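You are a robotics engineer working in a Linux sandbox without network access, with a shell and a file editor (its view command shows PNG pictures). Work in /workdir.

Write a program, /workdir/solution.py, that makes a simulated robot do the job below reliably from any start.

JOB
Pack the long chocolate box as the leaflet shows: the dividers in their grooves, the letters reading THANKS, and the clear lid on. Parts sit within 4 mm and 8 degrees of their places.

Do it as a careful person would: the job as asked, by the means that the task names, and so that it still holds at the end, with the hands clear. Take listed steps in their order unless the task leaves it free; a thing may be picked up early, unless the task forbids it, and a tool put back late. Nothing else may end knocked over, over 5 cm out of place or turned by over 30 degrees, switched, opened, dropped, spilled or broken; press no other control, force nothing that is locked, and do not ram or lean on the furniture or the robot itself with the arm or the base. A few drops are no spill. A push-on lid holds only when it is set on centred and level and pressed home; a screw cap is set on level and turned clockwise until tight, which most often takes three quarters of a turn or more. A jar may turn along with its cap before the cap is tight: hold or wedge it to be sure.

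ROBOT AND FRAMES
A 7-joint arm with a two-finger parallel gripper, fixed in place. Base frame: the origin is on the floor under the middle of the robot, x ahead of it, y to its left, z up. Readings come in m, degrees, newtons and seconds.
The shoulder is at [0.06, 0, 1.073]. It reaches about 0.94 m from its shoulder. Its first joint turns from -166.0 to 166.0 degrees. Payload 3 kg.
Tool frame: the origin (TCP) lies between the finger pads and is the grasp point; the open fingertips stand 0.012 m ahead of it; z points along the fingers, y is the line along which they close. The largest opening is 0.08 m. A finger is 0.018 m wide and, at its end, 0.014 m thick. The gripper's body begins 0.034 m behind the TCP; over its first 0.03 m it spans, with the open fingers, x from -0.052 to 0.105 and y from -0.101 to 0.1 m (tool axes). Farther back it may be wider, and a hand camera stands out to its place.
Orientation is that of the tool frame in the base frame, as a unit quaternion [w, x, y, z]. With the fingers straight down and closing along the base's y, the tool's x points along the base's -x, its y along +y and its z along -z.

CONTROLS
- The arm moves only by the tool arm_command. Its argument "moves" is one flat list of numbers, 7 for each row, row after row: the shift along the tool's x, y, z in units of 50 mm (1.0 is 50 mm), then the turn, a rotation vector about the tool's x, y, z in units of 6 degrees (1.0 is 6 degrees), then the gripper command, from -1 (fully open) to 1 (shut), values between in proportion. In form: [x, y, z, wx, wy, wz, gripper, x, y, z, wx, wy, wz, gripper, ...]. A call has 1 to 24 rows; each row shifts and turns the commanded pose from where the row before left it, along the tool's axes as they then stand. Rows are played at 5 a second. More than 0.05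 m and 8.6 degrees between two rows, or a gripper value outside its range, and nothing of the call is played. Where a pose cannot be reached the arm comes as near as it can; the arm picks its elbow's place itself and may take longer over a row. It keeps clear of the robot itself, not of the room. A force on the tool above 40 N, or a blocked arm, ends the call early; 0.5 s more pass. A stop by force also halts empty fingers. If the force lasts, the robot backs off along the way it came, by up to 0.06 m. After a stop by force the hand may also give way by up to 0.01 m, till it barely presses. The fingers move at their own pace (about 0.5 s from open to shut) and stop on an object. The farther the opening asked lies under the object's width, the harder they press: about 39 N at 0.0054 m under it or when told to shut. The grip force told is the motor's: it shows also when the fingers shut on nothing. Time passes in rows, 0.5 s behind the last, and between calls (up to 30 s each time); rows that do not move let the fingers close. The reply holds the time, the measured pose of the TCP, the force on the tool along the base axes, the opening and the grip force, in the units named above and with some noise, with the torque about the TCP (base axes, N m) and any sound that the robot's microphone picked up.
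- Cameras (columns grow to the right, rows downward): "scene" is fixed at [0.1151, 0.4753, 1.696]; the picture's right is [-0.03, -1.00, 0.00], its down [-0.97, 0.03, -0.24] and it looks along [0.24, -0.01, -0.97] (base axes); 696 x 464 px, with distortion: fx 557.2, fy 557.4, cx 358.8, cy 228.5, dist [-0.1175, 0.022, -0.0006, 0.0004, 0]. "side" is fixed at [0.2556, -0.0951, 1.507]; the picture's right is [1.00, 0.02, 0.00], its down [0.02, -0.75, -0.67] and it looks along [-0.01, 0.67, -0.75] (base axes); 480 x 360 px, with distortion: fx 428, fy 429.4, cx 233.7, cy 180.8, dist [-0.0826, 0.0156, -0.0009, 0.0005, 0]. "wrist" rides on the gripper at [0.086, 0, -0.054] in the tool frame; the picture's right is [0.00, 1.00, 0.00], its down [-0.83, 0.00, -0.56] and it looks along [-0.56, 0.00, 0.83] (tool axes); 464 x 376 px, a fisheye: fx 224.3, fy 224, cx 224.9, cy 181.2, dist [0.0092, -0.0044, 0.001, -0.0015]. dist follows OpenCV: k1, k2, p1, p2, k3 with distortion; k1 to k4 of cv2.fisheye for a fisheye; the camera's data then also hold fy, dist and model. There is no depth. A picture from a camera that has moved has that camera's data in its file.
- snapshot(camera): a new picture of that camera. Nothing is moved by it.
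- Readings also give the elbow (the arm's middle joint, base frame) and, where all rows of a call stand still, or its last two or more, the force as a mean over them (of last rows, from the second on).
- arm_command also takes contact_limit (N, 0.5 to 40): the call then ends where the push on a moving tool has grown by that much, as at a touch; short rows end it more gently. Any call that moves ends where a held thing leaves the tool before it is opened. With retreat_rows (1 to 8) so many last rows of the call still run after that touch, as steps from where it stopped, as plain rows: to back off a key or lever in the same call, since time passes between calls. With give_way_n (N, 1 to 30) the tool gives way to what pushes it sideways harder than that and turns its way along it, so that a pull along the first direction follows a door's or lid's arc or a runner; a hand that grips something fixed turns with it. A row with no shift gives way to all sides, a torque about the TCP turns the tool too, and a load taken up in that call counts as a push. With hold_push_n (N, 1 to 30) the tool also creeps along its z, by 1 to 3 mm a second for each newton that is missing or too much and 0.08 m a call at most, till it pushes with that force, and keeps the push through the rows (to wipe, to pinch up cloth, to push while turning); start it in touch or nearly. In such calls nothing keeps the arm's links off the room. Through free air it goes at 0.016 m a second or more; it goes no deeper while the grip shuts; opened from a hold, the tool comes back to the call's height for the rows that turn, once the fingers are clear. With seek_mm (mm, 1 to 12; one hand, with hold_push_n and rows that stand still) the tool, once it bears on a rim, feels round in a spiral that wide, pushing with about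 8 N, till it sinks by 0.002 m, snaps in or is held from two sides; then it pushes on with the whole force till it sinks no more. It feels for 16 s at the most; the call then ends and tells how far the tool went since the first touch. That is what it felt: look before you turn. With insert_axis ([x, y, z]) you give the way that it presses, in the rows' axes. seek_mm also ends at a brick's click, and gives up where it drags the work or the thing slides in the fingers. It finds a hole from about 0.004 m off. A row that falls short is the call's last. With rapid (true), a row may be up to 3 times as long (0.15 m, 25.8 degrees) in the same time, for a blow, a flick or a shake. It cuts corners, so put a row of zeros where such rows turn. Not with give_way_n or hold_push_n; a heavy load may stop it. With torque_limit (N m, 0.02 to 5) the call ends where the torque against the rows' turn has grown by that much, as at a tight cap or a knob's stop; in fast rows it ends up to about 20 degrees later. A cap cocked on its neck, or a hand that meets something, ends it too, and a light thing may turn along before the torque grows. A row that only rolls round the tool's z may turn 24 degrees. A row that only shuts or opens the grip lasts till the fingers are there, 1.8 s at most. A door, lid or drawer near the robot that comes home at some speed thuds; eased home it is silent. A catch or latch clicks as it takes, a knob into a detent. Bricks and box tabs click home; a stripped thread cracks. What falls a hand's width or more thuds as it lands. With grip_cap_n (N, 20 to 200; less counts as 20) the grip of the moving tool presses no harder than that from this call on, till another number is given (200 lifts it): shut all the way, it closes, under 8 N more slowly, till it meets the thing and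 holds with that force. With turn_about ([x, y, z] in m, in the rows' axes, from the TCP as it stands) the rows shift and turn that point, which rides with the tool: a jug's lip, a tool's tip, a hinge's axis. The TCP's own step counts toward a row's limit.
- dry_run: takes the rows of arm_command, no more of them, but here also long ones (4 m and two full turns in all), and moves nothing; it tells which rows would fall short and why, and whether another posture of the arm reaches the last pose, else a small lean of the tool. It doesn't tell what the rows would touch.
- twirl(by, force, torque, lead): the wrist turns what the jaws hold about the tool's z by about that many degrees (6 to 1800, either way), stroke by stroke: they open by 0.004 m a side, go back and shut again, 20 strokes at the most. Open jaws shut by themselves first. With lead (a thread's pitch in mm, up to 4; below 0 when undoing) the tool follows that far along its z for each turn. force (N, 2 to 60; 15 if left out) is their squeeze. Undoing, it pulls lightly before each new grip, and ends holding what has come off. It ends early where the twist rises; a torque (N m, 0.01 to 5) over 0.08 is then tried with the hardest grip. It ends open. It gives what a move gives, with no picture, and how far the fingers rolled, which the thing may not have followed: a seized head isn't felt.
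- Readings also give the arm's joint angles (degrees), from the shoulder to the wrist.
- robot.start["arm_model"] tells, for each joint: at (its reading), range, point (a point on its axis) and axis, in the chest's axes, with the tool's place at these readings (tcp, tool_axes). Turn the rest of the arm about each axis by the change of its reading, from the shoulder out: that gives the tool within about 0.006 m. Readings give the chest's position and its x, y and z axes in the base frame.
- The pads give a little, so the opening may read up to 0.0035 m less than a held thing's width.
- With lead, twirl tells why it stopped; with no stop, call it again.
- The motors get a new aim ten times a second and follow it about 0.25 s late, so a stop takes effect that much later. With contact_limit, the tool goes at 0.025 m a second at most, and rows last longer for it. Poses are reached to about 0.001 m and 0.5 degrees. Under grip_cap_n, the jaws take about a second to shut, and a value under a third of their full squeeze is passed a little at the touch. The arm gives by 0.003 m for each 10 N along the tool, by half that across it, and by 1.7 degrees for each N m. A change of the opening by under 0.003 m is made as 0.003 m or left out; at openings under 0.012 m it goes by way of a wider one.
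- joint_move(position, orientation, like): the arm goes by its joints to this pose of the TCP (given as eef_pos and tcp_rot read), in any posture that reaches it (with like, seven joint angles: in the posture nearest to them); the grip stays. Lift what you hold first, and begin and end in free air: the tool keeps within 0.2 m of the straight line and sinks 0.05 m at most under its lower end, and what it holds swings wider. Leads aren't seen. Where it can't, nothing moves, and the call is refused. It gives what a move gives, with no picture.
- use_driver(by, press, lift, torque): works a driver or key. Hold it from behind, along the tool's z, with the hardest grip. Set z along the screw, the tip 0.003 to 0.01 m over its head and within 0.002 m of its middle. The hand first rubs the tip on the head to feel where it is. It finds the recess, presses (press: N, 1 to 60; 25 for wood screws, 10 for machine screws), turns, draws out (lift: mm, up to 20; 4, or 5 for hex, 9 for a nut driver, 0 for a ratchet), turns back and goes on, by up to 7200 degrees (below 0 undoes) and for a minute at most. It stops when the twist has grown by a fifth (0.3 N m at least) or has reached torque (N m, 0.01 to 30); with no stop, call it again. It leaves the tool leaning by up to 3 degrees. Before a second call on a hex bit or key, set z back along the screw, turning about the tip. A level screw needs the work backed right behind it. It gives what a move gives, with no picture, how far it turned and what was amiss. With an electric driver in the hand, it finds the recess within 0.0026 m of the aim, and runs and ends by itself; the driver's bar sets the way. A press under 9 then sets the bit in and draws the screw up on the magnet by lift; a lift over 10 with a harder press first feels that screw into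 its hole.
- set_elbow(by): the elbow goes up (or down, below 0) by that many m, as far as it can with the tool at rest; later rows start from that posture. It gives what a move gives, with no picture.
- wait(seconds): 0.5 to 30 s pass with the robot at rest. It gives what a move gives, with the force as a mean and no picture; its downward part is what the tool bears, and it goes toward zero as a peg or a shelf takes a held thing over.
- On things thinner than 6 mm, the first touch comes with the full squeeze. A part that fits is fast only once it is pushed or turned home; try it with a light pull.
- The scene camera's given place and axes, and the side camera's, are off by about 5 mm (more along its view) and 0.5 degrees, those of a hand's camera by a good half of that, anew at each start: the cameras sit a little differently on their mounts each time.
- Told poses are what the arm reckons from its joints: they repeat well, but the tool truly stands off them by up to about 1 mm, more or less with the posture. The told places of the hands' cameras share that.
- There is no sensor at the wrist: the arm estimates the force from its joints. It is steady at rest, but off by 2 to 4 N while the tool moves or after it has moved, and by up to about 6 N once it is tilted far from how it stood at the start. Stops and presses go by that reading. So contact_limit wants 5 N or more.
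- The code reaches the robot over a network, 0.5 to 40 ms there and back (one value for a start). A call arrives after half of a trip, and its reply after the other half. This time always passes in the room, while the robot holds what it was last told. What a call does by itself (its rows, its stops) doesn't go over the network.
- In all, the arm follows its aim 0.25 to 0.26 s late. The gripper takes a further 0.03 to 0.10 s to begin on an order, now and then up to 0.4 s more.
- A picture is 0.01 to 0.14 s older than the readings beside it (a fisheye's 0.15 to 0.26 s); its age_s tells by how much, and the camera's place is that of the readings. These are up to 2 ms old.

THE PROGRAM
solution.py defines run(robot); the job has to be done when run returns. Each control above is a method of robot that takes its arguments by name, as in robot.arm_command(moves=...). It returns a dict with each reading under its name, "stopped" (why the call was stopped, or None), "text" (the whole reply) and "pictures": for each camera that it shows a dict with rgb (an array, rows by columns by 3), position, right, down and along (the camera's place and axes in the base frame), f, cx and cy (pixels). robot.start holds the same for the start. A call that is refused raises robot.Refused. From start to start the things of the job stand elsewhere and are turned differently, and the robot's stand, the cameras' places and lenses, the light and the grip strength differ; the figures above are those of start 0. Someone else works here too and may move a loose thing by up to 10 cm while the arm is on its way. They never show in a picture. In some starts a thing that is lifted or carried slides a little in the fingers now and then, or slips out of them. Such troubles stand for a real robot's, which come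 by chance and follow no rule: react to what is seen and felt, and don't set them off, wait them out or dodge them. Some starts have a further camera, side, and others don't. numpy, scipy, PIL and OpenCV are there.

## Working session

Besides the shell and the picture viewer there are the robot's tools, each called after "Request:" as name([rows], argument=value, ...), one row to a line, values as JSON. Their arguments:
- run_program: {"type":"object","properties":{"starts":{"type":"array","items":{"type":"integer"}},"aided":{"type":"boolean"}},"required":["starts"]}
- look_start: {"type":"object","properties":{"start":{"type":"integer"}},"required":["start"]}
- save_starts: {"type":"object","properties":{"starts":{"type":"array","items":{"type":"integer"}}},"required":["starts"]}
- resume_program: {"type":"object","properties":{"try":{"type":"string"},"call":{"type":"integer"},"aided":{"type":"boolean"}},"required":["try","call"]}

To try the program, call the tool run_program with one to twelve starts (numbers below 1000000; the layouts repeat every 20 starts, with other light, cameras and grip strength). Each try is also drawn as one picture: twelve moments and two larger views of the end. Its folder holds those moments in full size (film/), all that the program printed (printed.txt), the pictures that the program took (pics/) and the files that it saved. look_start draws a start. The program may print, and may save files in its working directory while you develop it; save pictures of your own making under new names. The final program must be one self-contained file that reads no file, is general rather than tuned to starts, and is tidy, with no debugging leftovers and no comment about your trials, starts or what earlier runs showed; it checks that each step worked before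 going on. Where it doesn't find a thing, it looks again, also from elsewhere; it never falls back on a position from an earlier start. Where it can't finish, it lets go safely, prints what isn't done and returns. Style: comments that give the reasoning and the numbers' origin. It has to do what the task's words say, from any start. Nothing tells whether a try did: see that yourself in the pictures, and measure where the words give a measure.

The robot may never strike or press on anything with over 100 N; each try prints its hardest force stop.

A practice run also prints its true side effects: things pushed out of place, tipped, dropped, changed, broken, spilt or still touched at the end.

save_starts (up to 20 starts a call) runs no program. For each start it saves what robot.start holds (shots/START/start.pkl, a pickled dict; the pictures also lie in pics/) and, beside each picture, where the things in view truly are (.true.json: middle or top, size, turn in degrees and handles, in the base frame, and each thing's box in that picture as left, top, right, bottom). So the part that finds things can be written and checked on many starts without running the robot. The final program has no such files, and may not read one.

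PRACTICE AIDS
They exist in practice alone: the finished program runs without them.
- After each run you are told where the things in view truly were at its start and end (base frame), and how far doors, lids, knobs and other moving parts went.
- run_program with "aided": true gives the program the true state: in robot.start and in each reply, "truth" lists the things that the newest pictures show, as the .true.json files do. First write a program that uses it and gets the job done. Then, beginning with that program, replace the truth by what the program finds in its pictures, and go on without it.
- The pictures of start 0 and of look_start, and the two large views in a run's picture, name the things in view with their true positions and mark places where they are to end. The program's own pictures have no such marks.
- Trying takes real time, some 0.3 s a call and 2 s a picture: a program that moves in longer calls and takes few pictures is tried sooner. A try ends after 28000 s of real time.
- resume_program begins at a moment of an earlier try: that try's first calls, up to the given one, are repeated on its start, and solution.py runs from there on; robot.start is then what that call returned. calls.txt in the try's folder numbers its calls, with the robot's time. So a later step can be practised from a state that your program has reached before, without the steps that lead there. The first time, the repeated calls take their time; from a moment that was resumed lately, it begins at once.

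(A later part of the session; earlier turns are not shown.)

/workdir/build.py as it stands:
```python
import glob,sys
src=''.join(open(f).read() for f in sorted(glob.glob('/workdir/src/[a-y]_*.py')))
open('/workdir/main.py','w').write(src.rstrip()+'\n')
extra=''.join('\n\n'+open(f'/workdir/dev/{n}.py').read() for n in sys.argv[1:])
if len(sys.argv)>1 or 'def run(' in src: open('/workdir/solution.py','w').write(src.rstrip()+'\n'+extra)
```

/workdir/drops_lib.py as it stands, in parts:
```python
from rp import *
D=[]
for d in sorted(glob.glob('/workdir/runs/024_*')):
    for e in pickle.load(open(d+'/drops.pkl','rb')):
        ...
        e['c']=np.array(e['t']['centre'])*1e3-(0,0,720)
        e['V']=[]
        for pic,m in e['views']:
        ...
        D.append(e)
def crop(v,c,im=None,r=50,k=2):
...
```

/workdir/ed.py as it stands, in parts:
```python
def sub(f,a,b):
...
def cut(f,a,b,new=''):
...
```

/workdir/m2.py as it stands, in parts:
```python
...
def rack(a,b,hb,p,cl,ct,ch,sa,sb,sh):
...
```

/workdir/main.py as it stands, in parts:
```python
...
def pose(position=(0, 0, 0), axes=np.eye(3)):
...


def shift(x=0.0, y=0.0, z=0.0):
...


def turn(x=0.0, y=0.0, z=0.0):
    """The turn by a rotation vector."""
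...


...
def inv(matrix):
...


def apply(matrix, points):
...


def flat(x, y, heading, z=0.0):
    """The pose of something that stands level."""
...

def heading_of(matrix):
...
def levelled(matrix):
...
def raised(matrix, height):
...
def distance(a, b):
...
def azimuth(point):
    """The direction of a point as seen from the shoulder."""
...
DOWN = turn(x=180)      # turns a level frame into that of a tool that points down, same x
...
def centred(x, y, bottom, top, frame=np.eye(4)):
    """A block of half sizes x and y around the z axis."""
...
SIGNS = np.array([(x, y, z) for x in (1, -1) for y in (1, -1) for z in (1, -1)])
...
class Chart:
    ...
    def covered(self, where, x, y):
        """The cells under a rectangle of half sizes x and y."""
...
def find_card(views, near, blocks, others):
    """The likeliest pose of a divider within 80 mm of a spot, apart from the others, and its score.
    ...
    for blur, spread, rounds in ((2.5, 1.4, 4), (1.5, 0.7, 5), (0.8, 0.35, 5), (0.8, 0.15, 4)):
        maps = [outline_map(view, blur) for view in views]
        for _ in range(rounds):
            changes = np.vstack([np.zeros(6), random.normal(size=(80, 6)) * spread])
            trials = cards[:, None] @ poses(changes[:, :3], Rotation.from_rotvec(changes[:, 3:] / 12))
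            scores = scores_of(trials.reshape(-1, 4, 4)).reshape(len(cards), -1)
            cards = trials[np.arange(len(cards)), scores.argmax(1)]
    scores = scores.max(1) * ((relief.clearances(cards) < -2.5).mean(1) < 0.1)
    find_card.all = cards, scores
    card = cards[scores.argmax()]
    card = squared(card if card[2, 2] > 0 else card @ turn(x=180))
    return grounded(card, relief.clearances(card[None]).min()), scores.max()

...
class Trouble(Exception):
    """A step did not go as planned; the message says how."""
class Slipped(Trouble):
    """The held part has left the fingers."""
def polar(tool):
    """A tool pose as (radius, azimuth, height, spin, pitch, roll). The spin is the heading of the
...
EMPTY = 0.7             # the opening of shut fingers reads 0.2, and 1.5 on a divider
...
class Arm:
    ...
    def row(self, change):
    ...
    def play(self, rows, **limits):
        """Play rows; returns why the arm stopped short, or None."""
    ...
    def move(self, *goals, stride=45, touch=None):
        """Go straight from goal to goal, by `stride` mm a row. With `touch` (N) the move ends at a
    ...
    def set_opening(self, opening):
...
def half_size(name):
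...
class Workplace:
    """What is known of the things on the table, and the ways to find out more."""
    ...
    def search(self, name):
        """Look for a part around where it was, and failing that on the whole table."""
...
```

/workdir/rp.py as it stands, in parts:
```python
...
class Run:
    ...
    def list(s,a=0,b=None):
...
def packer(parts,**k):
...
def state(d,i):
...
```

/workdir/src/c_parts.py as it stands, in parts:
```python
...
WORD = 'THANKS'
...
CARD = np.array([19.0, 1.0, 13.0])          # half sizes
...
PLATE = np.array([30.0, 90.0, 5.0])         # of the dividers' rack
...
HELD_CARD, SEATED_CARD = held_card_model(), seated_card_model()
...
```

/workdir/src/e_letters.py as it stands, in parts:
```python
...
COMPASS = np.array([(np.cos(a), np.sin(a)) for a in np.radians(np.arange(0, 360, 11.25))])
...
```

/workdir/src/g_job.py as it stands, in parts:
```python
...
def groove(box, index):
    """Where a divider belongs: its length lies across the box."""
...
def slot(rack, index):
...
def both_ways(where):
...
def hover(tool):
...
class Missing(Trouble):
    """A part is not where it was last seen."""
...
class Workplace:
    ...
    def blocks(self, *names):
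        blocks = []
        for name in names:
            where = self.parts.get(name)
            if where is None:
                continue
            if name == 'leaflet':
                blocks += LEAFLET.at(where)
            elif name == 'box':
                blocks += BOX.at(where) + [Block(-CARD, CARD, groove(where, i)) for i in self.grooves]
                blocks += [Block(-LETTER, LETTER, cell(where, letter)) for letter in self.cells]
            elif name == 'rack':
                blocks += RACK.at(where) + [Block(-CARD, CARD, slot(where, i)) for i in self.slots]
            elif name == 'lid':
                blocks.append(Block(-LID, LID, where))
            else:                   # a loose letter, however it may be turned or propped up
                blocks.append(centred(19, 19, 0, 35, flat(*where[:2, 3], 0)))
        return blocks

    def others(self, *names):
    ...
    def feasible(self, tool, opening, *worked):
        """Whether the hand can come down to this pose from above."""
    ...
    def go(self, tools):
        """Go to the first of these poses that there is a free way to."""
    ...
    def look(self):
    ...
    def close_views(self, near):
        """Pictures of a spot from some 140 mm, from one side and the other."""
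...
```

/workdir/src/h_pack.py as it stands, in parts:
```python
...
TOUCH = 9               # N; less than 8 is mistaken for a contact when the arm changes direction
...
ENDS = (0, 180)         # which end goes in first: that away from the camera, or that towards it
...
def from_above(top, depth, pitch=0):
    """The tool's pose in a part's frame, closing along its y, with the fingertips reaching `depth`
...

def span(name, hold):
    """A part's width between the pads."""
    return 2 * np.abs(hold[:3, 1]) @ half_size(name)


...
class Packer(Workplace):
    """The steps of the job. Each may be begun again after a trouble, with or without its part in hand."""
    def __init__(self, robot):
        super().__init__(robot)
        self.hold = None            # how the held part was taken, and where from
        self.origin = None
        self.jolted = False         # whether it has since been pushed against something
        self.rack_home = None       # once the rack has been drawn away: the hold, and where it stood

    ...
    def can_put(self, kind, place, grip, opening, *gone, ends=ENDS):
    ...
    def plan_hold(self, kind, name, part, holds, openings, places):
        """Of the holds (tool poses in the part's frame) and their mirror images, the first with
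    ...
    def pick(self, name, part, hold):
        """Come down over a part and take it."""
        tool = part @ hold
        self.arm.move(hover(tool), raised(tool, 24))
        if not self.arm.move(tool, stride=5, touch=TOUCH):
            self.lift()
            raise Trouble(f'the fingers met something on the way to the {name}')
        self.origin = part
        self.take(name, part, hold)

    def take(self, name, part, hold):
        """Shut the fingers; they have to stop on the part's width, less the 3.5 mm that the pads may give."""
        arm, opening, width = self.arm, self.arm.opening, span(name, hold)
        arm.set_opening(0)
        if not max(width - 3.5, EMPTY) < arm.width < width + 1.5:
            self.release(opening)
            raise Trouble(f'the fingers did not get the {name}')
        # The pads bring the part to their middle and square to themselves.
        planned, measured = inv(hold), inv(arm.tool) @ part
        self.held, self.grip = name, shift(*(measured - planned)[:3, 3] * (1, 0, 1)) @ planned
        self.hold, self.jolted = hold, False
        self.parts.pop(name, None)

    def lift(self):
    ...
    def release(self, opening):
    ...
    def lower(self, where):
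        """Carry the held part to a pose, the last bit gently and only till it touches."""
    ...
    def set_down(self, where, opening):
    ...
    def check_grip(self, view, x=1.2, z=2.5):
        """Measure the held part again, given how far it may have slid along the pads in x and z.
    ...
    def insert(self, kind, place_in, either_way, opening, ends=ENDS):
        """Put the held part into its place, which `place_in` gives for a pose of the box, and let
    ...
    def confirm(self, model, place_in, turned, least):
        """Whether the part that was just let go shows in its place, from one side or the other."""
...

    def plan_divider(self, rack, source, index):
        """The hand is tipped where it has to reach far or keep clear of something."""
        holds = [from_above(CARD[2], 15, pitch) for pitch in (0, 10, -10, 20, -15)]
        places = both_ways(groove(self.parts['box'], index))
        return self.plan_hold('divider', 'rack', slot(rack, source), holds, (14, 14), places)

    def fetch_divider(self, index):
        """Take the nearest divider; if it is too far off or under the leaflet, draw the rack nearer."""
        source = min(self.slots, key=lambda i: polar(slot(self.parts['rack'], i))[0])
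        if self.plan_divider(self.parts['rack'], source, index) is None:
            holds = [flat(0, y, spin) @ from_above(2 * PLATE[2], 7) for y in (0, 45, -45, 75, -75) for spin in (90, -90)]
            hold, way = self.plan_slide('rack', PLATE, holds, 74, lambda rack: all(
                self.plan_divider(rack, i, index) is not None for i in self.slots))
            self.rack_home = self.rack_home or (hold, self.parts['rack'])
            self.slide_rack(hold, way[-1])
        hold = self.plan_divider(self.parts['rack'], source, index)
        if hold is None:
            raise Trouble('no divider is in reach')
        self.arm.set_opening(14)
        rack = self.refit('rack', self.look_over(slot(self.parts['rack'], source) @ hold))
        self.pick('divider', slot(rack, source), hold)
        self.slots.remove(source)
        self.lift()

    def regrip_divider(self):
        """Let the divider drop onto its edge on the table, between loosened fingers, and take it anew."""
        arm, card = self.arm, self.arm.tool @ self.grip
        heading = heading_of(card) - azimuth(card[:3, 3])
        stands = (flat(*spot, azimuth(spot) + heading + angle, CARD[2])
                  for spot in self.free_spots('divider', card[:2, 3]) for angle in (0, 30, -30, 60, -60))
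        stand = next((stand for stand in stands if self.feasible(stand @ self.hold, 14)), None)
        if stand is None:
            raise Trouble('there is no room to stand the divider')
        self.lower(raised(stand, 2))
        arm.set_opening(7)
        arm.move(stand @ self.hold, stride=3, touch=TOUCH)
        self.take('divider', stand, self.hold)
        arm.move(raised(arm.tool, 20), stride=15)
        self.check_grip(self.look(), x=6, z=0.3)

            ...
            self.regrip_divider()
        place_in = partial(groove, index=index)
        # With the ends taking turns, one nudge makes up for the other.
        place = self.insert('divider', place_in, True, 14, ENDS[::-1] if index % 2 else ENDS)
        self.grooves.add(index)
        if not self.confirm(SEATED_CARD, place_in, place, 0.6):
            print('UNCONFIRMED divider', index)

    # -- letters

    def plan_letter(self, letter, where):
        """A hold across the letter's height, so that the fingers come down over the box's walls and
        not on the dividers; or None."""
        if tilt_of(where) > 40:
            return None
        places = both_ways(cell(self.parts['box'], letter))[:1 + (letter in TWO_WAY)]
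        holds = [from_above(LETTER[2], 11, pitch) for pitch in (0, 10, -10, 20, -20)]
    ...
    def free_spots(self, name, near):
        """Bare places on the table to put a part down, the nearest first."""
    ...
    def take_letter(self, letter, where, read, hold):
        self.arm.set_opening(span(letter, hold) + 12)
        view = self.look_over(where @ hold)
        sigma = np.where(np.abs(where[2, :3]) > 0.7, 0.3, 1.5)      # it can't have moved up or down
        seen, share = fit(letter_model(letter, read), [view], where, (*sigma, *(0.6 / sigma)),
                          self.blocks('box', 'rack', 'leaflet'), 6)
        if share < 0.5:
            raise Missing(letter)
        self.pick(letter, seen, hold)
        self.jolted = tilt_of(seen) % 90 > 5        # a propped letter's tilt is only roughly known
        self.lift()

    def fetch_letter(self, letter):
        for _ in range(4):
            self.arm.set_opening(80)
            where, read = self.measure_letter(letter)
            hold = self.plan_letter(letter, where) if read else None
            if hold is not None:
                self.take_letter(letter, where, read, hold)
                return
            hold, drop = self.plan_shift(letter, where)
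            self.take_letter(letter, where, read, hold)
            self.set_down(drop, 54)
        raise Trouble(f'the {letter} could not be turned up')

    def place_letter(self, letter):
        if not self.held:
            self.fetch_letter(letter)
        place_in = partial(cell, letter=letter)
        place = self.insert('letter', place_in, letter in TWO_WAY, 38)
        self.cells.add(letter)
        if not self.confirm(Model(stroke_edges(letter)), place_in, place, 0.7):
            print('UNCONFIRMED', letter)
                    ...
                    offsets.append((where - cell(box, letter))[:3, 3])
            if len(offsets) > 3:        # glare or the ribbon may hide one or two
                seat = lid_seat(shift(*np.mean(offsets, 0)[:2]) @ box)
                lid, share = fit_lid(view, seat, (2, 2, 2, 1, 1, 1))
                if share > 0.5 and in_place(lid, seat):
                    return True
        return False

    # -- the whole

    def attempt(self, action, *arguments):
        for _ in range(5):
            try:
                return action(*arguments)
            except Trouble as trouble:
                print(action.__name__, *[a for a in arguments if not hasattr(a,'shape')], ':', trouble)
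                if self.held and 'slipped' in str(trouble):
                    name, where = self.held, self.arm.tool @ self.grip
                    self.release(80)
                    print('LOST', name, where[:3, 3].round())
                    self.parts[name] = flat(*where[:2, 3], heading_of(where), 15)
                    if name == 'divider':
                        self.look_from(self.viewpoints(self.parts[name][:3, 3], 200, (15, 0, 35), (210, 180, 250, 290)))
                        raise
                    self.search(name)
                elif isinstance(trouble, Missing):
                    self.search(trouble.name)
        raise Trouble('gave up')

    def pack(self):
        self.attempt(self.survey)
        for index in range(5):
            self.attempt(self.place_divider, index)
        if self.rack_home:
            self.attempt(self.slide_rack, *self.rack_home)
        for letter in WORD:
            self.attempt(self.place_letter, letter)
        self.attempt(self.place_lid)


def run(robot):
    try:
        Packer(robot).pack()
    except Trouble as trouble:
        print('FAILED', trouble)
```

```bash
cd /workdir && cp -r src src_v4 && cat ed.py && python - <<'E'
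from ed import *
sub('e_loose', "    find_card.all = cards, scores\n", "") if False else None
E
ls dev; cat lib_dev.py | head -40; cat tr.sh
```

```text
def sub(f,a,b):
    f='/workdir/'+f; s=open(f).read(); assert s.count(a)==1,(f,a,s.count(a)); open(f,'w').write(s.replace(a,b))
def cut(f,a,b,new=''):
    f='/workdir/'+f; s=open(f).read(); assert s.count(a)==1,(f,a,s.count(a)); i=s.index(a); j=s.index(b,i+1) if b else len(s); open(f,'w').write(s[:i]+new+s[j:])
drops.py
exp.py
exp1.py
ins.py
log.py
pinch.py
reach.py
snap.py
step.py
import pickle, json, numpy as np, cv2
def load(n): return pickle.load(open(f'/workdir/shots/{n}/start.pkl','rb'))
def truth(n,c='scene'): return json.load(open(f'/workdir/shots/{n}/pics/000_{c}.true.json'))['things']
def save(name,im): cv2.imwrite('/workdir/v/'+name,cv2.cvtColor(np.ascontiguousarray(im).astype(np.uint8),cv2.COLOR_RGB2BGR))
def up(im,k): return cv2.resize(im,None,fx=k,fy=k,interpolation=cv2.INTER_CUBIC)
from scipy.spatial.transform import Rotation as Rot
def Rq(q): return Rot.from_quat([q[1],q[2],q[3],q[0]]).as_matrix()
def grid(ims,n):
    ims=list(ims)
    while len(ims)%n: ims.append(np.zeros_like(ims[0]))
    return np.vstack([np.hstack(ims[i:i+n]) for i in range(0,len(ims),n)])
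import glob,os
def rundir(k): return sorted(glob.glob(f'/workdir/runs/{k:03d}_*'))
def pics(d,cam='wrist'):
    out=[]
    for f in sorted(glob.glob(f'{d}/pics/*_{cam}.json'),key=lambda f:int(os.path.basename(f).split('_')[0])):
        p=json.load(open(f)); p={k:(np.array(v) if isinstance(v,list) else v) for k,v in p.items()}
        p['rgb']=cv2.imread(f[:-4]+'png')[...,::-1].copy(); p['n']=int(os.path.basename(f).split('_')[0]); out.append(p)
    return out
def alltruth(n):
    d={}
    for k in (n%20,n%20+20,n%20+40):
        for c in ('scene','side','wrist'):
            for t in truth(k,c):
                if 'yaw' in t: d[(t['name'],tuple(t['centre']))]=t
    return list(d.values())
#!/bin/bash
# tr.sh run first last
grep -v dry_run /workdir/runs/$1/trace.txt | paste -sd' ' | sed 's/ \([0-9]* pic[0-9]\)/\n\1/g' | sed 's/arm_command //; s/  */ /g; s/rows=0 t=None.*//; s/place_[a-z]*\///; s/: the force on the tool changed by as much as was asked[^m]*mm[^m]*/ TOUCH /; s/look_over\/look_from/lo/; s/\/move//' | awk -v a=$2 -v b=$3 '$1>=a && $1<=b' | cut -c1-220
```

```bash
cd /workdir && python - <<'E'
from ed import *
sub('src/e_loose.py', "    find_card.all = cards, scores\n", "")
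sub('src/g_job.py', """            else:                   # a loose letter, however it may be turned or propped up
                blocks.append(centred(19, 19, 0, 35, flat(*where[:2, 3], 0)))""",
"""            else:                   # a loose letter or divider, however it may be turned or propped up
                blocks.append(centred(19, 19, 0, max(35, where[2, 3] + 18), flat(*where[:2, 3], 0)))""")
sub('src/g_job.py', """                break
        raise Missing(letter)
""", """                break
        raise Missing(letter)

    def measure_divider(self, origin):
        \"\"\"The pose of the one that fell. It is looked for where it was lost, and then around there,
        first towards where it came from. Chance patterns score up to 0.25, and a divider more.\"\"\"
        last, sightings = self.parts['divider'][:3, 3], [(0.2, None)]
        known = [groove(self.parts['box'], i) for i in self.grooves] + [slot(self.parts['rack'], i) for i in self.slots]
        ring = sorted(last + np.pad(115 * COMPASS[::4], ((0, 0), (0, 1))), key=lambda spot: distance(pose(spot), origin))
        for near in (last, *ring):
            for _ in range(2):
                views = list(islice(self.close_views(near), 4))
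                card, score = find_card(views, near, self.others('divider', 'leaflet'), known) if views else (None, 0)
                if score < 0.2 or np.linalg.norm((card[:3, 3] - near)[:2]) < 35:
                    break
                near = card[:3, 3]      # it shows best from right over it
            sightings.append((score, card))
            if score > 0.26:
                break
        card = max(sightings, key=lambda sighting: sighting[0])[1]
        if card is None:
            raise Trouble('the fallen divider is not to be seen')
        self.parts['divider'] = card
        return card
""")
f='src/h_pack.py'
sub(f, '''def span(name, hold):''', '''# The hand is tipped where it has to reach far or keep clear of something.
CARD_HOLDS = [from_above(CARD[2], 15, pitch) for pitch in (0, 10, -10, 20, -15)]
FLIPS = (turn(), turn(x=180), turn(y=180), turn(z=180))     # a divider looks the same after each


def span(name, hold):''')
sub(f, '''        self.origin = part
        self.take(name, part, hold)''', '''        self.take(name, part, hold)''')
sub(f, "self.hold, self.jolted = hold, False", "self.hold, self.origin, self.jolted = hold, part, False")
sub(f, '''        self.hold = None            # how the held part was taken, and where from
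        self.origin = None
''', '''        self.hold = None            # how the last part was taken
        self.origin = None          # and where from
''')
cut(f, "    def plan_divider(self", "    def fetch_divider(", '''    def plan_divider(self, rack, source, index):
        places = both_ways(groove(self.parts['box'], index))
        return self.plan_hold('divider', 'rack', slot(rack, source), CARD_HOLDS, (14, 14), places)

''')
cut(f, "    def regrip_divider(self", "    # -- letters", '''    def regrip_divider(self, index):
        """Let the divider drop onto its long edge on the table, between loosened fingers, and take
        it anew. That tells how deep it sits between them, and a picture tells the rest."""
        arm, places = self.arm, both_ways(groove(self.parts['box'], index))
        hold = max(CARD_HOLDS, key=lambda hold: any(self.can_put('divider', place, inv(hold), 14) for place in places))
        self.grip = max((self.grip @ flip for flip in FLIPS), key=lambda grip: np.trace((grip @ hold)[:3, :3]))
        card = arm.tool @ self.grip
        heading = heading_of(card @ turn(z=90)) - 90 - azimuth(card[:3, 3])
        # From a corner it falls onto the long edge, as long as that rises by less than 56 degrees.
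        for slope, spot, angle in product((0, 20, -20, 40, -40), self.free_spots('divider', card[:2, 3]), (0, 40, -40, 80, -80)):
            stand = flat(*spot, azimuth(spot) + heading + angle, CARD[2])
            drop = stand @ turn(y=slope)
            drop = raised(drop, 2 - apply(drop, SIGNS * CARD)[:, 2].min())
            if self.feasible(drop @ inv(self.grip), 14) and self.feasible(stand @ hold, 14):
                break
        else:
            raise Trouble('there is no room to stand the divider')
        self.lower(drop)
        arm.set_opening(7)
        arm.move(stand @ hold, stride=3, touch=TOUCH)
        self.take('divider', stand, hold)
        arm.move(raised(arm.tool, 20), stride=15)
        self.check_grip(self.look(), x=6, z=0.3)

    def plan_by_faces(self, card):
        """For a fallen divider that stands or leans steeply: the upright pose that the closing fingers
        bring it to, the hold and their opening; or None."""
        lean = np.degrees(np.arcsin(card[2, 1]))
        corners = apply(card, SIGNS * CARD * (1, 0, 1))
        foot = flat(*corners[corners[:, 2].argmin(), :2], heading_of(card @ turn(z=90)) - 90, corners[:, 2].min())
        upright = foot @ turn(x=-lean) @ inv(foot) @ card
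        top = apply(upright, SIGNS * CARD)[:, 2].max()
        opening = 16 + 2 * (top - foot[2, 3]) * abs(card[2, 1])
        for depth, pitch, along, spin in product((13, 9, 6), (0, 15, -15, 30), (0, 10, -10), (0, 180)):
            tool = flat(*upright[:2, 3], heading_of(foot) + spin) @ shift(along) @ from_above(top, depth, pitch)
            if (abs(lean) < 40 and top - depth < corners[:, 2].max() - 4
                    and all(self.feasible(tool, width, 'divider') for width in (opening, 2))):
                return upright, inv(upright) @ tool, opening
        return None

    def edge_holds(self, card):
        """The free holds from edge to edge, with a corner of the fingertips near the card's rim. With
        each comes a turn of the card's frame that has x between the fingers and z towards that rim."""
        for flip in [flip @ quarter for quarter in (turn(), turn(y=90)) for flip in FLIPS]:
            frame = card @ flip
            hinge, rim = frame[:3, 0], apply(frame, (0, 0, np.abs(flip[:3, 2]) @ CARD - 4))
            if abs(hinge[2]) > 0.3 or frame[2, 2] < -0.15:
                continue
            ahead = np.cross(hinge, (0, 0, 1)) / np.hypot(*hinge[:2])
            level = pose(rim, np.column_stack([ahead, hinge, np.cross(ahead, hinge)]))
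            for pitch in (25, -15, 34, -22, 41):
                # Where it lies flat, the corner comes right down on what it lies on.
                tools = (level @ shift(z=-depth) @ DOWN @ turn(y=pitch) @ shift(9 * np.sign(pitch), 0, -12) for depth in (4, 1.5))
                tool = next((tool for tool in tools if all(self.feasible(
                    raised(tool, 2.6), span('divider', inv(card) @ tool) + more, 'divider') for more in (12, 4))), None)
                if tool is not None:
                    yield flip, inv(card) @ tool

    def plan_lean(self, card):
        """The hand can tip by 70 degrees this near the table: too little to stand a lying divider up,
        but enough to lean it on the side of the rack, between two frames. A hold and that pose, or None."""
        holds = [(flip, hold) for flip, hold in self.edge_holds(card) if abs(flip[0, 0]) > 0.5]
        for lean, side, along in product((20, 26, 32), (90, -90), (18, -18, 54, -54)):
            edge = self.parts['rack'] @ turn(z=side) @ shift(along, PLATE[0], 2 * PLATE[2])
            if self.bare[self.chart.covered(edge @ shift(y=22), 20, 8)].mean() > 0.7:
                rest = edge @ turn(x=lean) @ shift(0, CARD[1], CARD[2] - 9 / np.cos(np.radians(lean)))
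                for (flip, hold), way in product(holds, both_ways(rest)):
                    if self.feasible(way @ inv(flip) @ hold, 50, 'divider') and self.plan_by_faces(rest):
                        return hold, way @ inv(flip)
        return None

    def plan_lay(self, card):
        """A hold, and a pose flat on the table from which the divider can be leant on the rack."""
        holds = list(self.edge_holds(card))
        for spot, spin in product(self.free_spots('divider', card[:2, 3]) if holds else (), range(0, 180, 30)):
            lying = flat(*spot, azimuth(spot) + spin, CARD[1]) @ turn(x=90)
            if self.plan_lean(lying):
                for (_, hold), flip in product(holds, FLIPS):
                    if self.feasible(raised(lying @ flip @ hold, 5), 50, 'divider'):
                        return hold, raised(lying @ flip, 5)
        raise Trouble('there is no way to take the fallen divider')

    def fetch_fallen_divider(self):
        """Only a divider that lies too flat to be taken by its faces is taken by its edges."""
        for _ in range(4):
            self.arm.set_opening(80)
            card = self.measure_divider(self.origin)
            plan = self.plan_by_faces(card)
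            if plan:
                card, hold, opening = plan
            else:
                hold, goal = self.plan_lean(card) or self.plan_lay(card)
                opening = span('divider', hold) + 12
            self.arm.set_opening(opening)
            self.go([hover(card @ hold)])
            self.pick('divider', card, hold)
            self.lift()
            if plan:
                self.jolted = True
                return
            self.set_down(goal, opening)
        raise Trouble('the fallen divider could not be stood up')

    def place_divider(self, index):
        if 'divider' in self.parts:
            self.fetch_fallen_divider()
        elif not self.held:
            self.fetch_divider(index)
        if self.jolted:
            self.regrip_divider(index)
        place_in = partial(groove, index=index)
        # With the ends taking turns, one nudge makes up for the other.
        place = self.insert('divider', place_in, True, 14, ENDS[::-1] if index % 2 else ENDS)
        self.grooves.add(index)
        if not self.confirm(SEATED_CARD, place_in, place, 0.6):
            print('UNCONFIRMED divider', index)

''')
E
python build.py && python - <<'E'
import time
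from drops_lib import *
# offline planning on the 20 test drops, with the pose that find_card gives
S={}
for d in ('017_start100',): base=state(d,1)
out=[]
for i,e in enumerate(D):
    p=packer(e['parts'],slots=e['slots'])
    known=[slot(p.parts['rack'],k) for k in p.slots]
    card,score=find_card(e['V'],np.r_[e['at'],10],p.others('divider','leaflet'),known)
    out.append((card,score)); print(i,round(score,2),(card[:3,3]-e['c']).round(1),flush=True)
pickle.dump(out,open('cards.pkl','wb'))
E
```

```text
0 0.29 [1.4 0.  0.1]
1 0.34 [ 0.8 -0.5 -1. ]
2 0.36 [ 0.  -0.3  0. ]
3 0.39 [ 0.6  1.1 -0.3]
4 0.37 [79.4 54.6 -6. ]
5 0.33 [-0.  -0.2 -0.1]
6 0.31 [-0.5  0.1 -0.2]
7 0.39 [0.2 0.7 0. ]
8 0.44 [-24.9  35.8 -10.4]
9 0.21 [-17.2 -25.9  16.3]
10 0.36 [-0.5  0.2 -0.8]
11 0.28 [-0.3  0.6 -0. ]
12 0.42 [-0.6 -0.3  0. ]
13 0.36 [-66.6 -47.   -6. ]
14 0.32 [-0.2  0.9 -0. ]
15 0.3 [ 1.4 -1.  -1.7]
16 0.38 [ 0.1  0.7 -1.8]
17 0.4 [0.8 0.2 0. ]
18 0.4 [37.9 48.6 -1. ]
19 0.33 [ 0.9 -0.1 -1.8]
```

```bash
cd /workdir && python - <<'E'
from ed import *
f='src/h_pack.py'
cut(f, "    # -- the whole", None, '''    # -- the whole

    def put_back(self):
        """Set the held part down where it came from or, failing that, on what is right under it."""
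        opening = span(self.held, self.hold) + 12
        try:
            self.set_down(raised(self.origin, 1), opening)
        except NoWay:
            self.arm.move(raised(self.arm.tool, 15 - self.arm.tool[2, 3]), stride=3, touch=TOUCH)
            self.parts[self.held] = levelled(self.arm.tool @ self.grip)
            self.release(opening)

    def recover(self, trouble):
        """Find out how things stand after a trouble."""
        name = self.held
        if isinstance(trouble, Missing):
            self.search(trouble.name)
        elif name and isinstance(trouble, Slipped):
            self.parts[name] = flat(*self.arm.tool[:2, 3], heading_of(self.arm.tool @ self.grip), half_size(name)[2])
            self.release(self.arm.width + 60)
            if name != 'divider':
                self.search(name)
        elif name == 'divider' and span(name, self.hold) < 2 * CARD[2] - 5:
            self.jolted = True      # held by its faces, it can be taken anew without being let go
        elif name:
            self.put_back()

    def attempt(self, action, *arguments):
        """Begin a step again after each trouble, a few times; returns whether it was done."""
        last = None
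        for _ in range(7):
            try:
                if last:
                    self.recover(last)
                action(*arguments)
                return True
            except Trouble as trouble:
                print(f'Trouble: {trouble}.')
                last = trouble
        self.let_go()
        return False

    def let_go(self):
        with suppress(Trouble):
            if self.held and self.arm.width > EMPTY:
                self.put_back()
        with suppress(Trouble):
            self.release(min(self.arm.width + 12, 80))

    def pack(self):
        """Each stage has to be complete before the next; returns what is not done."""
        if not self.attempt(self.survey):
            return ['anything, since the parts were not found']
        divided = all(self.attempt(self.place_divider, index) for index in range(5))
        undone = [f'the divider in groove {i + 1}' for i in range(5) if i not in self.grooves]
        if self.rack_home and not self.attempt(self.slide_rack, *self.rack_home):
            undone.append('the rack back where it stood')
        # A letter that is hemmed in by others gets a second turn.
        for letter in 2 * WORD if divided else ():
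            if letter not in self.cells:
                self.attempt(self.place_letter, letter)
        undone += [f'the letter {letter}' for letter in WORD if letter not in self.cells]
        if len(self.cells) < len(WORD) or not self.attempt(self.place_lid):
            undone.append('the lid')
        return undone


def run(robot):
    undone = Packer(robot).pack()
    print(f'Not done: {", ".join(undone)}.' if undone else 'The box is packed.')
''')
E
cat > dev/rec.py <<'E'
def _truth(robot,arm,at,name='card divider'):
    T=robot.snapshot(camera='wrist')['truth']
    T=[t for t in T if t['name']==name]
    if not T: return None
    c=min(T,key=lambda t:np.hypot(*(np.array(t['centre'][:2])*1e3-at[:2])))
    return (np.array(c['centre'])*1e3-(0,0,720)).round(1),c.get('tilt'),c.get('yaw')
_md=Workplace.measure_divider
def md(self,o):
    c=_md(self,o); print('   card',c[:3,3].round(1),'lean',np.degrees(np.arcsin(c[2,1])).round(),'x up',np.degrees(np.arcsin(c[2,0])).round(),'pic',_N[0],'call',_CALL[0],'truth',_truth(self.robot,self.arm,c[:3,3])); return c
Workplace.measure_divider=md
for _n in ('plan_by_faces','plan_lean','plan_lay'):
    def _w(n):
        f=getattr(Packer,n)
        def g(self,card):
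            r=f(self,card)
            if _tb.extract_stack()[-2].name=='fetch_fallen_divider': print('     ',n,r is not None, r is not None and polar(card@r[n=='plan_by_faces']).round())
            return r
        setattr(Packer,n,g)
    _w(_n)
def _run(robot):
    p=Packer(robot); arm=p.arm; p.attempt(p.survey)
    rng=np.random.default_rng(int(abs(p.parts['box'][0,3])*10))
    for k,what in enumerate(rng.permutation(['rack','box','table','table','box'])):
        p.fetch_divider(k)
        at={'table':lambda:flat(*p.free_spots('divider',p.parts['rack'][:2,3])[0],0),'rack':lambda:p.parts['rack']@shift(rng.uniform(-30,30),rng.uniform(-70,70)),'box':lambda:p.parts['box']@shift(rng.uniform(-90,90),rng.uniform(-25,25))}[what]()[:2,3]
        p.go(flat(*at,azimuth(at)+s,75)@DOWN@turn(x=rng.choice([-8,8])) for s in rng.uniform(120,330,8))
        d=rng.normal(size=2)*8; arm.opening=14
        arm.play([arm.row(shift(*d))]*2+[arm.row(np.eye(4))]*2); arm.origin=arm.tool
        print(k,what); p.recover(Slipped('x'))
        if not p.attempt(p.place_divider,k): print('GAVE UP'); return
        print('  done',_CALL[0])
E
python build.py log rec && python -c "import solution"
```

```text
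(no output)
```

Request:
run_program(starts=[104,106,116,119], aided=true)

```text
start 104: the program ran to its end; ended at 280 s after 163 calls; force stops 0; side effects: none; picture: runs/025_start104/film.png
truly, at the start (base frame, m): long chocolate box middle [0.419, 0.15, 0.729], turned -42.0 degrees; card divider middle [0.391, 0.325, 0.743], turned -92.0 degrees; card divider middle [0.427, 0.323, 0.743], turned -92.0 degrees; card divider middle [0.463, 0.322, 0.743], turned -92.0 degrees; card divider middle [0.499, 0.32, 0.743], turned -92.0 degrees; card divider middle [0.535, 0.319, 0.743], turned -92.0 degrees; pink letter chocolate middle [0.522, -0.033, 0.732], turned -86.0 degrees; yellow letter chocolate middle [0.396, -0.226, 0.737], turned 162.0 degrees; green letter chocolate middle [0.33, -0.177, 0.732], turned -90.0 degrees; blue letter chocolate middle [0.595, -0.068, 0.732], turned 64.0 degrees; orange letter chocolate middle [0.409, 0.013, 0.732], turned 148.0 degrees; purple letter chocolate middle [0.446, -0.111, 0.74], turned -152.0 degrees; clear chocolate box lid middle [0.589, 0.09, 0.736], turned -90.0 degrees; setting board middle [0.465, -0.145, 0.724], turned -90.0 degrees; sealed wafer carton middle [0.55, -0.517, 0.791], turned -105.0 degrees
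truly, at the end (base frame, m): long chocolate box middle [0.419, 0.15, 0.729], turned -42.0 degrees; card divider middle [0.483, 0.362, 0.726], turned 178.0 degrees; card divider middle [0.427, 0.323, 0.743], turned -92.0 degrees; card divider middle [0.464, 0.321, 0.743], turned -92.0 degrees; card divider middle [0.499, 0.32, 0.743], turned -92.0 degrees; card divider middle [0.535, 0.319, 0.743], turned -92.0 degrees; pink letter chocolate middle [0.522, -0.033, 0.732], turned -86.0 degrees; yellow letter chocolate middle [0.396, -0.226, 0.737], turned 162.0 degrees; green letter chocolate middle [0.33, -0.177, 0.732], turned -90.0 degrees; blue letter chocolate middle [0.595, -0.068, 0.732], turned 64.0 degrees; orange letter chocolate middle [0.409, 0.013, 0.732], turned 148.0 degrees; purple letter chocolate middle [0.446, -0.111, 0.74], turned -152.0 degrees; clear chocolate box lid middle [0.589, 0.09, 0.736], turned -90.0 degrees; divider rack middle [0.463, 0.321, 0.729], turned -92.0 degrees; chocolate leaflet middle [0.745, 0.057, 0.853], turned -92.0 degrees
truly, parts that move: top small-parts cabinet drawer slides from 0 (shut) to 315 (open) mm: 0 at the start, 0 to 0 on the way, 0 at the end
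0 rack
   card [457.  305.1  22.6] lean 25.0 x up 1.0 pic 12 call 49 truth (array([456., 304.,  22.]), 25, -70.0)
      plan_by_faces False False
      plan_lean True [501.  38.  44. 343. -22.   1.]
   card [482.5 361.1   6.2] lean -67.0 x up 0.0 pic 16 call 76 truth (array([483., 362.,   6.]), 66, 178.0)
      plan_by_faces False False
      plan_lean False False
Trouble: there is no way to take the fallen divider.
   card [482.5 362.2   7.3] lean -69.0 x up 2.0 pic 20 call 90 truth (array([483., 362.,   6.]), 66, 178.0)
      plan_by_faces False False
      plan_lean False False
Trouble: there is no way to take the fallen divider.
   card [483.  361.6   6.4] lean 67.0 x up -1.0 pic 24 call 104 truth (array([483., 362.,   6.]), 66, 178.0)
      plan_by_faces False False
      plan_lean False False
Trouble: there is no way to take the fallen divider.
   card [483.4 361.2   6.9] lean -68.0 x up 2.0 pic 28 call 118 truth (array([483., 362.,   6.]), 66, 178.0)
      plan_by_faces False False
      plan_lean False False
Trouble: there is no way to take the fallen divider.
   card [482.  361.8   6.9] lean 70.0 x up 0.0 pic 32 call 132 truth (array([483., 362.,   6.]), 66, 178.0)
      plan_by_faces False False
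      plan_lean False False
Trouble: there is no way to take the fallen divider.
   card [483.  362.2   6.2] lean -67.0 x up -0.0 pic 36 call 146 truth (array([483., 362.,   6.]), 66, 178.0)
      plan_by_faces False False
      plan_lean False False
Trouble: there is no way to take the fallen divider.
   card [483.  361.6   6.4] lean -68.0 x up -0.0 pic 40 call 160 truth (array([483., 362.,   6.]), 66, 178.0)
      plan_by_faces False False
      plan_lean False False
Trouble: there is no way to take the fallen divider.
GAVE UP

start 106: the program ran to its end; ended at 660 s after 419 calls; force stops 2, the hardest at 40 N; side effects: none; picture: runs/025_start106/film.png
truly, at the start (base frame, m): long chocolate box middle [0.535, 0.12, 0.729], turned -90.0 degrees; card divider middle [0.437, 0.369, 0.743], turned -82.0 degrees; card divider middle [0.473, 0.375, 0.743], turned -82.0 degrees; card divider middle [0.509, 0.38, 0.743], turned -82.0 degrees; card divider middle [0.544, 0.385, 0.743], turned -82.0 degrees; card divider middle [0.58, 0.391, 0.743], turned -82.0 degrees; pink letter chocolate middle [0.368, -0.005, 0.732], turned -161.0 degrees; yellow letter chocolate middle [0.4, 0.124, 0.732], turned 81.0 degrees; green letter chocolate middle [0.664, -0.18, 0.736], turned -97.0 degrees; blue letter chocolate middle [0.389, 0.252, 0.732], turned -28.0 degrees; orange letter chocolate middle [0.508, -0.177, 0.735], turned 179.0 degrees; purple letter chocolate middle [0.456, 0.064, 0.732], turned -81.0 degrees; clear chocolate box lid middle [0.633, 0.149, 0.736], turned -76.0 degrees; divider rack middle [0.509, 0.38, 0.729], turned -82.0 degrees
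truly, at the end (base frame, m): long chocolate box middle [0.535, 0.12, 0.729], turned -90.0 degrees; card divider middle [0.531, 0.431, 0.721], turned -165.0 degrees; card divider middle [0.471, 0.375, 0.743], turned -82.0 degrees; card divider middle [0.507, 0.38, 0.743], turned -82.0 degrees; card divider middle [0.543, 0.385, 0.743], turned -82.0 degrees; card divider middle [0.578, 0.39, 0.743], turned -82.0 degrees; pink letter chocolate middle [0.368, -0.005, 0.732], turned -161.0 degrees; yellow letter chocolate middle [0.4, 0.124, 0.732], turned 81.0 degrees; green letter chocolate middle [0.664, -0.18, 0.736], turned -97.0 degrees; blue letter chocolate middle [0.389, 0.252, 0.732], turned -28.0 degrees; orange letter chocolate middle [0.508, -0.177, 0.735], turned 179.0 degrees; purple letter chocolate middle [0.456, 0.064, 0.732], turned -81.0 degrees; clear chocolate box lid middle [0.633, 0.149, 0.736], turned -76.0 degrees; divider rack middle [0.507, 0.38, 0.729], turned -82.0 degrees; chocolate leaflet middle [0.799, 0.12, 0.853], turned -90.0 degrees
truly, parts that move: top small-parts cabinet drawer slides from 0 (shut) to 315 (open) mm: 0 at the start, 0 to 0 on the way, 0 at the end
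ouble: the arm stopped: stopped in row 6: the force on the tool passed its limit at 40 N (the readings are from after the stop); the commanded pose is now the measured one.
   card [496.9 333.8   1. ] lean 90.0 x up 0.0 pic 36 call 190 truth (array([497., 333.,   1.]), 90, -172.0)
      plan_by_faces False False
      plan_lean True [548.  37.  13. 241. -15.   0.]
   card [519.3 427.5   2.7] lean 84.0 x up -1.0 pic 40 call 217 truth (array([520., 427.,   1.]), 90, -172.0)
      plan_by_faces False False
      plan_lean True [626.  43.  14. 235. -15.  -1.]
Trouble: the fingers met something on the way to the divider.
   card [519.6 427.7   1. ] lean 90.0 x up -0.0 pic 44 call 237 truth (array([520., 427.,   1.]), 90, -172.0)
      plan_by_faces False False
      plan_lean True [634.  44.  14. 235.  41.  -0.]
   card [497.4 333.2   1. ] lean 90.0 x up -0.0 pic 48 call 264 truth (array([498., 333.,   1.]), 90, -172.0)
      plan_by_faces False False
      plan_lean True [548.  37.  13. 242. -15.  -0.]
   card [522.1 425.9   8.2] lean 81.0 x up 1.0 pic 52 call 291 truth (array([520., 427.,   1.]), 90, -172.0)
      plan_by_faces False False
      plan_lean True [626.  42.  19. 236. -15.   2.]
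Trouble: the fingers did not get the divider.
   card [519.9 427.5   2.6] lean 84.0 x up 1.0 pic 56 call 313 truth (array([520., 427.,   1.]), 90, -172.0)
      plan_by_faces False False
      plan_lean True [626.  43.  14. 235. -15.   1.]
Trouble: the arm stopped: stopped in row 6: the force on the tool passed its limit at 40 N (the readings are from after the stop); the commanded pose is now the measured one.
   card [519.9 427.9   2.4] lean 84.0 x up 0.0 pic 60 call 332 truth (array([520., 427.,   1.]), 90, -172.0)
      plan_by_faces False False
      plan_lean True [625.  43.  16. 236. -22.   0.]
Trouble: the fingers did not get the divider.
   card [510.6 426.4   1. ] lean 90.0 x up 0.0 pic 64 call 354 truth (array([511., 426.,   1.]), 90, -172.0)
      plan_by_faces False False
      plan_lean True [626.  44.  14. 234.  41.   0.]
   card [496.4 333.2   1. ] lean 90.0 x up -0.0 pic 68 call 381 truth (array([497., 333.,   1.]), 90, -172.0)
      plan_by_faces False False
      plan_lean True [547.  37.  13. 241. -15.  -0.]
   card [521.4 426.7   2.9] lean 83.0 x up 1.0 pic 72 call 408 truth (array([519., 428.,   1.]), 90, -172.0)
      plan_by_faces False False
      plan_lean True [626.  43.  16. 237. -15.   1.]
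Trouble: the fingers did not get the divider.
GAVE UP

start 116: the program ran to its end; ended at 421 s after 252 calls; force stops 0; side effects: none; picture: runs/025_start116/film.png
truly, at the start (base frame, m): long chocolate box middle [0.401, -0.257, 0.729], turned -136.0 degrees; card divider middle [0.458, 0.023, 0.743], turned -144.0 degrees; card divider middle [0.479, -0.006, 0.743], turned -144.0 degrees; card divider middle [0.5, -0.035, 0.743], turned -144.0 degrees; card divider middle [0.521, -0.064, 0.743], turned -144.0 degrees; card divider middle [0.542, -0.094, 0.743], turned -144.0 degrees; pink letter chocolate middle [0.176, -0.271, 0.732], turned -7.0 degrees; yellow letter chocolate middle [0.321, -0.239, 0.732], turned -98.0 degrees; green letter chocolate middle [0.226, -0.228, 0.732], turned -35.0 degrees; blue letter chocolate middle [0.347, -0.518, 0.732], turned 13.0 degrees; orange letter chocolate middle [0.403, -0.352, 0.732], turned 140.0 degrees; purple letter chocolate middle [0.334, -0.125, 0.732], turned -16.0 degrees; clear chocolate box lid middle [0.505, -0.334, 0.736], turned -134.0 degrees; divider rack middle [0.5, -0.035, 0.729], turned -144.0 degrees; chocolate leaflet middle [0.593, -0.471, 0.853], turned -135.0 degrees
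truly, at the end (base frame, m): long chocolate box middle [0.401, -0.257, 0.729], turned -136.0 degrees; card divider middle [0.452, -0.047, 0.721], turned -54.0 degrees; card divider middle [0.479, -0.006, 0.743], turned -144.0 degrees; card divider middle [0.5, -0.035, 0.743], turned -144.0 degrees; card divider middle [0.521, -0.065, 0.743], turned -144.0 degrees; card divider middle [0.542, -0.094, 0.743], turned -144.0 degrees; pink letter chocolate middle [0.176, -0.271, 0.732], turned -7.0 degrees; yellow letter chocolate middle [0.321, -0.239, 0.732], turned -98.0 degrees; green letter chocolate middle [0.226, -0.228, 0.732], turned -35.0 degrees; blue letter chocolate middle [0.347, -0.518, 0.732], turned 13.0 degrees; orange letter chocolate middle [0.403, -0.352, 0.732], turned 140.0 degrees; purple letter chocolate middle [0.334, -0.125, 0.732], turned -16.0 degrees; clear chocolate box lid middle [0.505, -0.334, 0.736], turned -134.0 degrees; divider rack middle [0.5, -0.035, 0.729], turned -144.0 degrees; peach wrapping sheet middle [0.456, 0.385, 0.62], its own corners [[0.456, 0.562, 0.62], [0.279, 0.385, 0.62], [0.456, 0.209, 0.62], [0.633, 0.385, 0.62]], 100% lying open; top small-parts cabinet drawer middle [0.398, 0.327, 0.537], slid to 0.0 (shut 0.0, open 0.315)
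truly, parts that move: top small-parts cabinet drawer slides from 0 (shut) to 315 (open) mm: 0 at the start, 0 to 0 on the way, 0 at the end
0 table
   card [415.4 -56.7   1. ] lean -90.0 x up 0.0 pic 12 call 49 truth (array([416., -57.,   1.]), 90, -142.0)
      plan_by_faces False False
      plan_lean True [367. -10.  14. 138.  41.  -0.]
   card [ 494.  -105.8    1. ] lean -90.0 x up 0.0 pic 16 call 76 truth (array([ 495., -106.,    1.]), 90, -54.0)
      plan_by_faces False False
      plan_lean True [445. -14.  13. 230. -15.  -0.]
   card [545.1 -27.    7.5] lean -81.0 x up 0.0 pic 20 call 103 truth (array([546., -24.,   1.]), 90, -54.0)
      plan_by_faces False False
      plan_lean True [483.  -3.  19. 220. -15.  -0.]
Trouble: the fingers did not get the divider.
   card [545.5 -24.2   2.8] lean -83.0 x up 1.0 pic 24 call 125 truth (array([546., -24.,   1.]), 90, -54.0)
      plan_by_faces False False
      plan_lean True [484.  -3.  14. 219. -15.  -1.]
   card [543.8 -24.6   0.7] lean -90.0 x up 0.0 pic 28 call 152 truth (array([544., -24.,   1.]), 90, -54.0)
      plan_by_faces False False
      plan_lean True [492.  -2.  14. 218.  41.  -0.]
   card [451.3 -47.4   1. ] lean 90.0 x up 0.0 pic 32 call 179 truth (array([452., -47.,   1.]), 90, -54.0)
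      plan_by_faces False False
      plan_lean False False
Trouble: there is no way to take the fallen divider.
   card [451.3 -47.5   1. ] lean -90.0 x up -0.0 pic 36 call 193 truth (array([452., -47.,   1.]), 90, -54.0)
      plan_by_faces False False
      plan_lean False False
Trouble: there is no way to take the fallen divider.
   card [451.5 -47.6   1. ] lean 90.0 x up 0.0 pic 40 call 207 truth (array([452., -47.,   1.]), 90, -54.0)
      plan_by_faces False False
      plan_lean False False
Trouble: there is no way to take the fallen divider.
   card [451.8 -47.3   1. ] lean -90.0 x up -0.0 pic 44 call 221 truth (array([452., -47.,   1.]), 90, -54.0)
      plan_by_faces False False
      plan_lean False False
Trouble: there is no way to take the fallen divider.
   card [451.3 -47.3   1. ] lean 90.0 x up 0.0 pic 48 call 235 truth (array([452., -47.,   1.]), 90, -54.0)
      plan_by_faces False False
      plan_lean False False
Trouble: there is no way to take the fallen divider.
   card [451.3 -47.5   1. ] lean -90.0 x up 0.0 pic 52 call 249 truth (array([452., -47.,   1.]), 90, -54.0)
      plan_by_faces False False
      plan_lean False False
Trouble: there is no way to take the fallen divider.
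GAVE UP

start 119: the program ran to its end; ended at 616 s after 392 calls; force stops 0; side effects: none; picture: runs/025_start119/film.png
truly, at the start (base frame, m): long chocolate box middle [0.507, 0.18, 0.729], turned -90.0 degrees; card divider middle [0.494, 0.387, 0.743], turned -96.0 degrees; card divider middle [0.53, 0.383, 0.743], turned -96.0 degrees; card divider middle [0.565, 0.379, 0.743], turned -96.0 degrees; card divider middle [0.601, 0.375, 0.743], turned -96.0 degrees; card divider middle [0.637, 0.371, 0.743], turned -96.0 degrees; pink letter chocolate middle [0.435, 0.057, 0.732], turned 101.0 degrees; yellow letter chocolate middle [0.427, 0.254, 0.732], turned 167.0 degrees; green letter chocolate middle [0.639, -0.129, 0.739], turned -136.0 degrees; blue letter chocolate middle [0.612, 0.27, 0.732], turned 36.0 degrees; orange letter chocolate middle [0.588, 0.128, 0.732], turned -164.0 degrees; purple letter chocolate middle [0.583, 0.061, 0.732], turned -176.0 degrees; clear chocolate box lid middle [0.693, 0.173, 0.736], turned -90.0 degrees; setting board middle [0.55, -0.062, 0.724], turned -87.0 degrees
truly, at the end (base frame, m): long chocolate box middle [0.507, 0.18, 0.729], turned -90.0 degrees; card divider middle [0.589, 0.418, 0.721], turned 173.0 degrees; card divider middle [0.538, 0.382, 0.743], turned -97.0 degrees; card divider middle [0.574, 0.377, 0.743], turned -97.0 degrees; card divider middle [0.61, 0.372, 0.743], turned -97.0 degrees; card divider middle [0.645, 0.368, 0.743], turned -97.0 degrees; pink letter chocolate middle [0.435, 0.057, 0.732], turned 101.0 degrees; yellow letter chocolate middle [0.427, 0.254, 0.732], turned 167.0 degrees; green letter chocolate middle [0.639, -0.129,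 0.739], turned -136.0 degrees; blue letter chocolate middle [0.612, 0.27, 0.732], turned 36.0 degrees; orange letter chocolate middle [0.588, 0.128, 0.732], turned -164.0 degrees; purple letter chocolate middle [0.583, 0.061, 0.732], turned -176.0 degrees; clear chocolate box lid middle [0.693, 0.173, 0.736], turned -90.0 degrees; divider rack middle [0.574, 0.377, 0.729], turned -97.0 degrees; chocolate leaflet middle [0.843, 0.158, 0.853], turned -91.0 degrees
truly, parts that move: top small-parts cabinet drawer slides from 0 (shut) to 315 (open) mm: 0 at the start, 0 to 0 on the way, 0 at the end
   plan_lean True [647.  40.  20. 225. -22.   1.]
Trouble: the fingers did not get the divider.
   card [553.  425.9   2.4] lean -84.0 x up -0.0 pic 24 call 125 truth (array([553., 426.,   1.]), 90, 174.0)
      plan_by_faces False False
      plan_lean True [649.  41.  13. 224. -15.   0.]
   card [553.2 426.3   2.7] lean 83.0 x up -0.0 pic 28 call 152 truth (array([553., 425.,   1.]), 90, 174.0)
      plan_by_faces False False
      plan_lean True [648.  41.  17. 224. -22.  -0.]
Trouble: the fingers did not get the divider.
   card [553.  425.2   2.7] lean -83.0 x up -1.0 pic 32 call 174 truth (array([553., 425.,   1.]), 90, 174.0)
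      plan_by_faces False False
      plan_lean True [647.  40.  17. 224. -22.   1.]
Trouble: the fingers did not get the divider.
   card [554.8 425.7   1. ] lean 90.0 x up 0.0 pic 36 call 196 truth (array([555., 425.,   1.]), 90, 174.0)
      plan_by_faces False False
      plan_lean True [650.  41.  13. 223. -15.   0.]
Trouble: the fingers met something on the way to the divider.
   card [554.4 425.2   1. ] lean -90.0 x up -0.0 pic 40 call 216 truth (array([555., 425.,   1.]), 90, 174.0)
      plan_by_faces False False
      plan_lean True [650.  40.  13. 223. -15.   0.]
   card [551.2 416.6   7.5] lean 61.0 x up 1.0 pic 44 call 243 truth (array([551., 417.,   7.]), 61, 174.0)
      plan_by_faces False False
      plan_lean True [642.  40.  24. 223. -15.   1.]
   card [587.5 413.1   7. ] lean 62.0 x up 0.0 pic 48 call 270 truth (array([587., 413.,   7.]), 61, 173.0)
      plan_by_faces False False
      plan_lean True [668.  38.  24. 225. -15.   0.]
   card [587.9 412.9   6.8] lean -63.0 x up -0.0 pic 52 call 297 truth (array([588., 413.,   7.]), 61, 173.0)
      plan_by_faces False False
      plan_lean True [668.  38.  23. 225. -15.   0.]
Trouble: the fallen divider could not be stood up.
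   card [587.4 412.4   7.2] lean 61.0 x up -0.0 pic 56 call 324 truth (array([587., 413.,   7.]), 61, 172.0)
      plan_by_faces False False
      plan_lean True [668.  38.  24. 225. -15.  -0.]
   card [589.5 416.5   4.5] lean -77.0 x up 3.0 pic 64 call 363 truth (array([589., 418.,   1.]), 90, 173.0)
      plan_by_faces False False
      plan_lean False False
Trouble: there is no way to take the fallen divider.
   card [589.4 417.3   6.9] lean 77.0 x up -1.0 pic 72 call 389 truth (array([589., 418.,   1.]), 90, 173.0)
      plan_by_faces False False
      plan_lean False False
Trouble: there is no way to take the fallen divider.
GAVE UP
```

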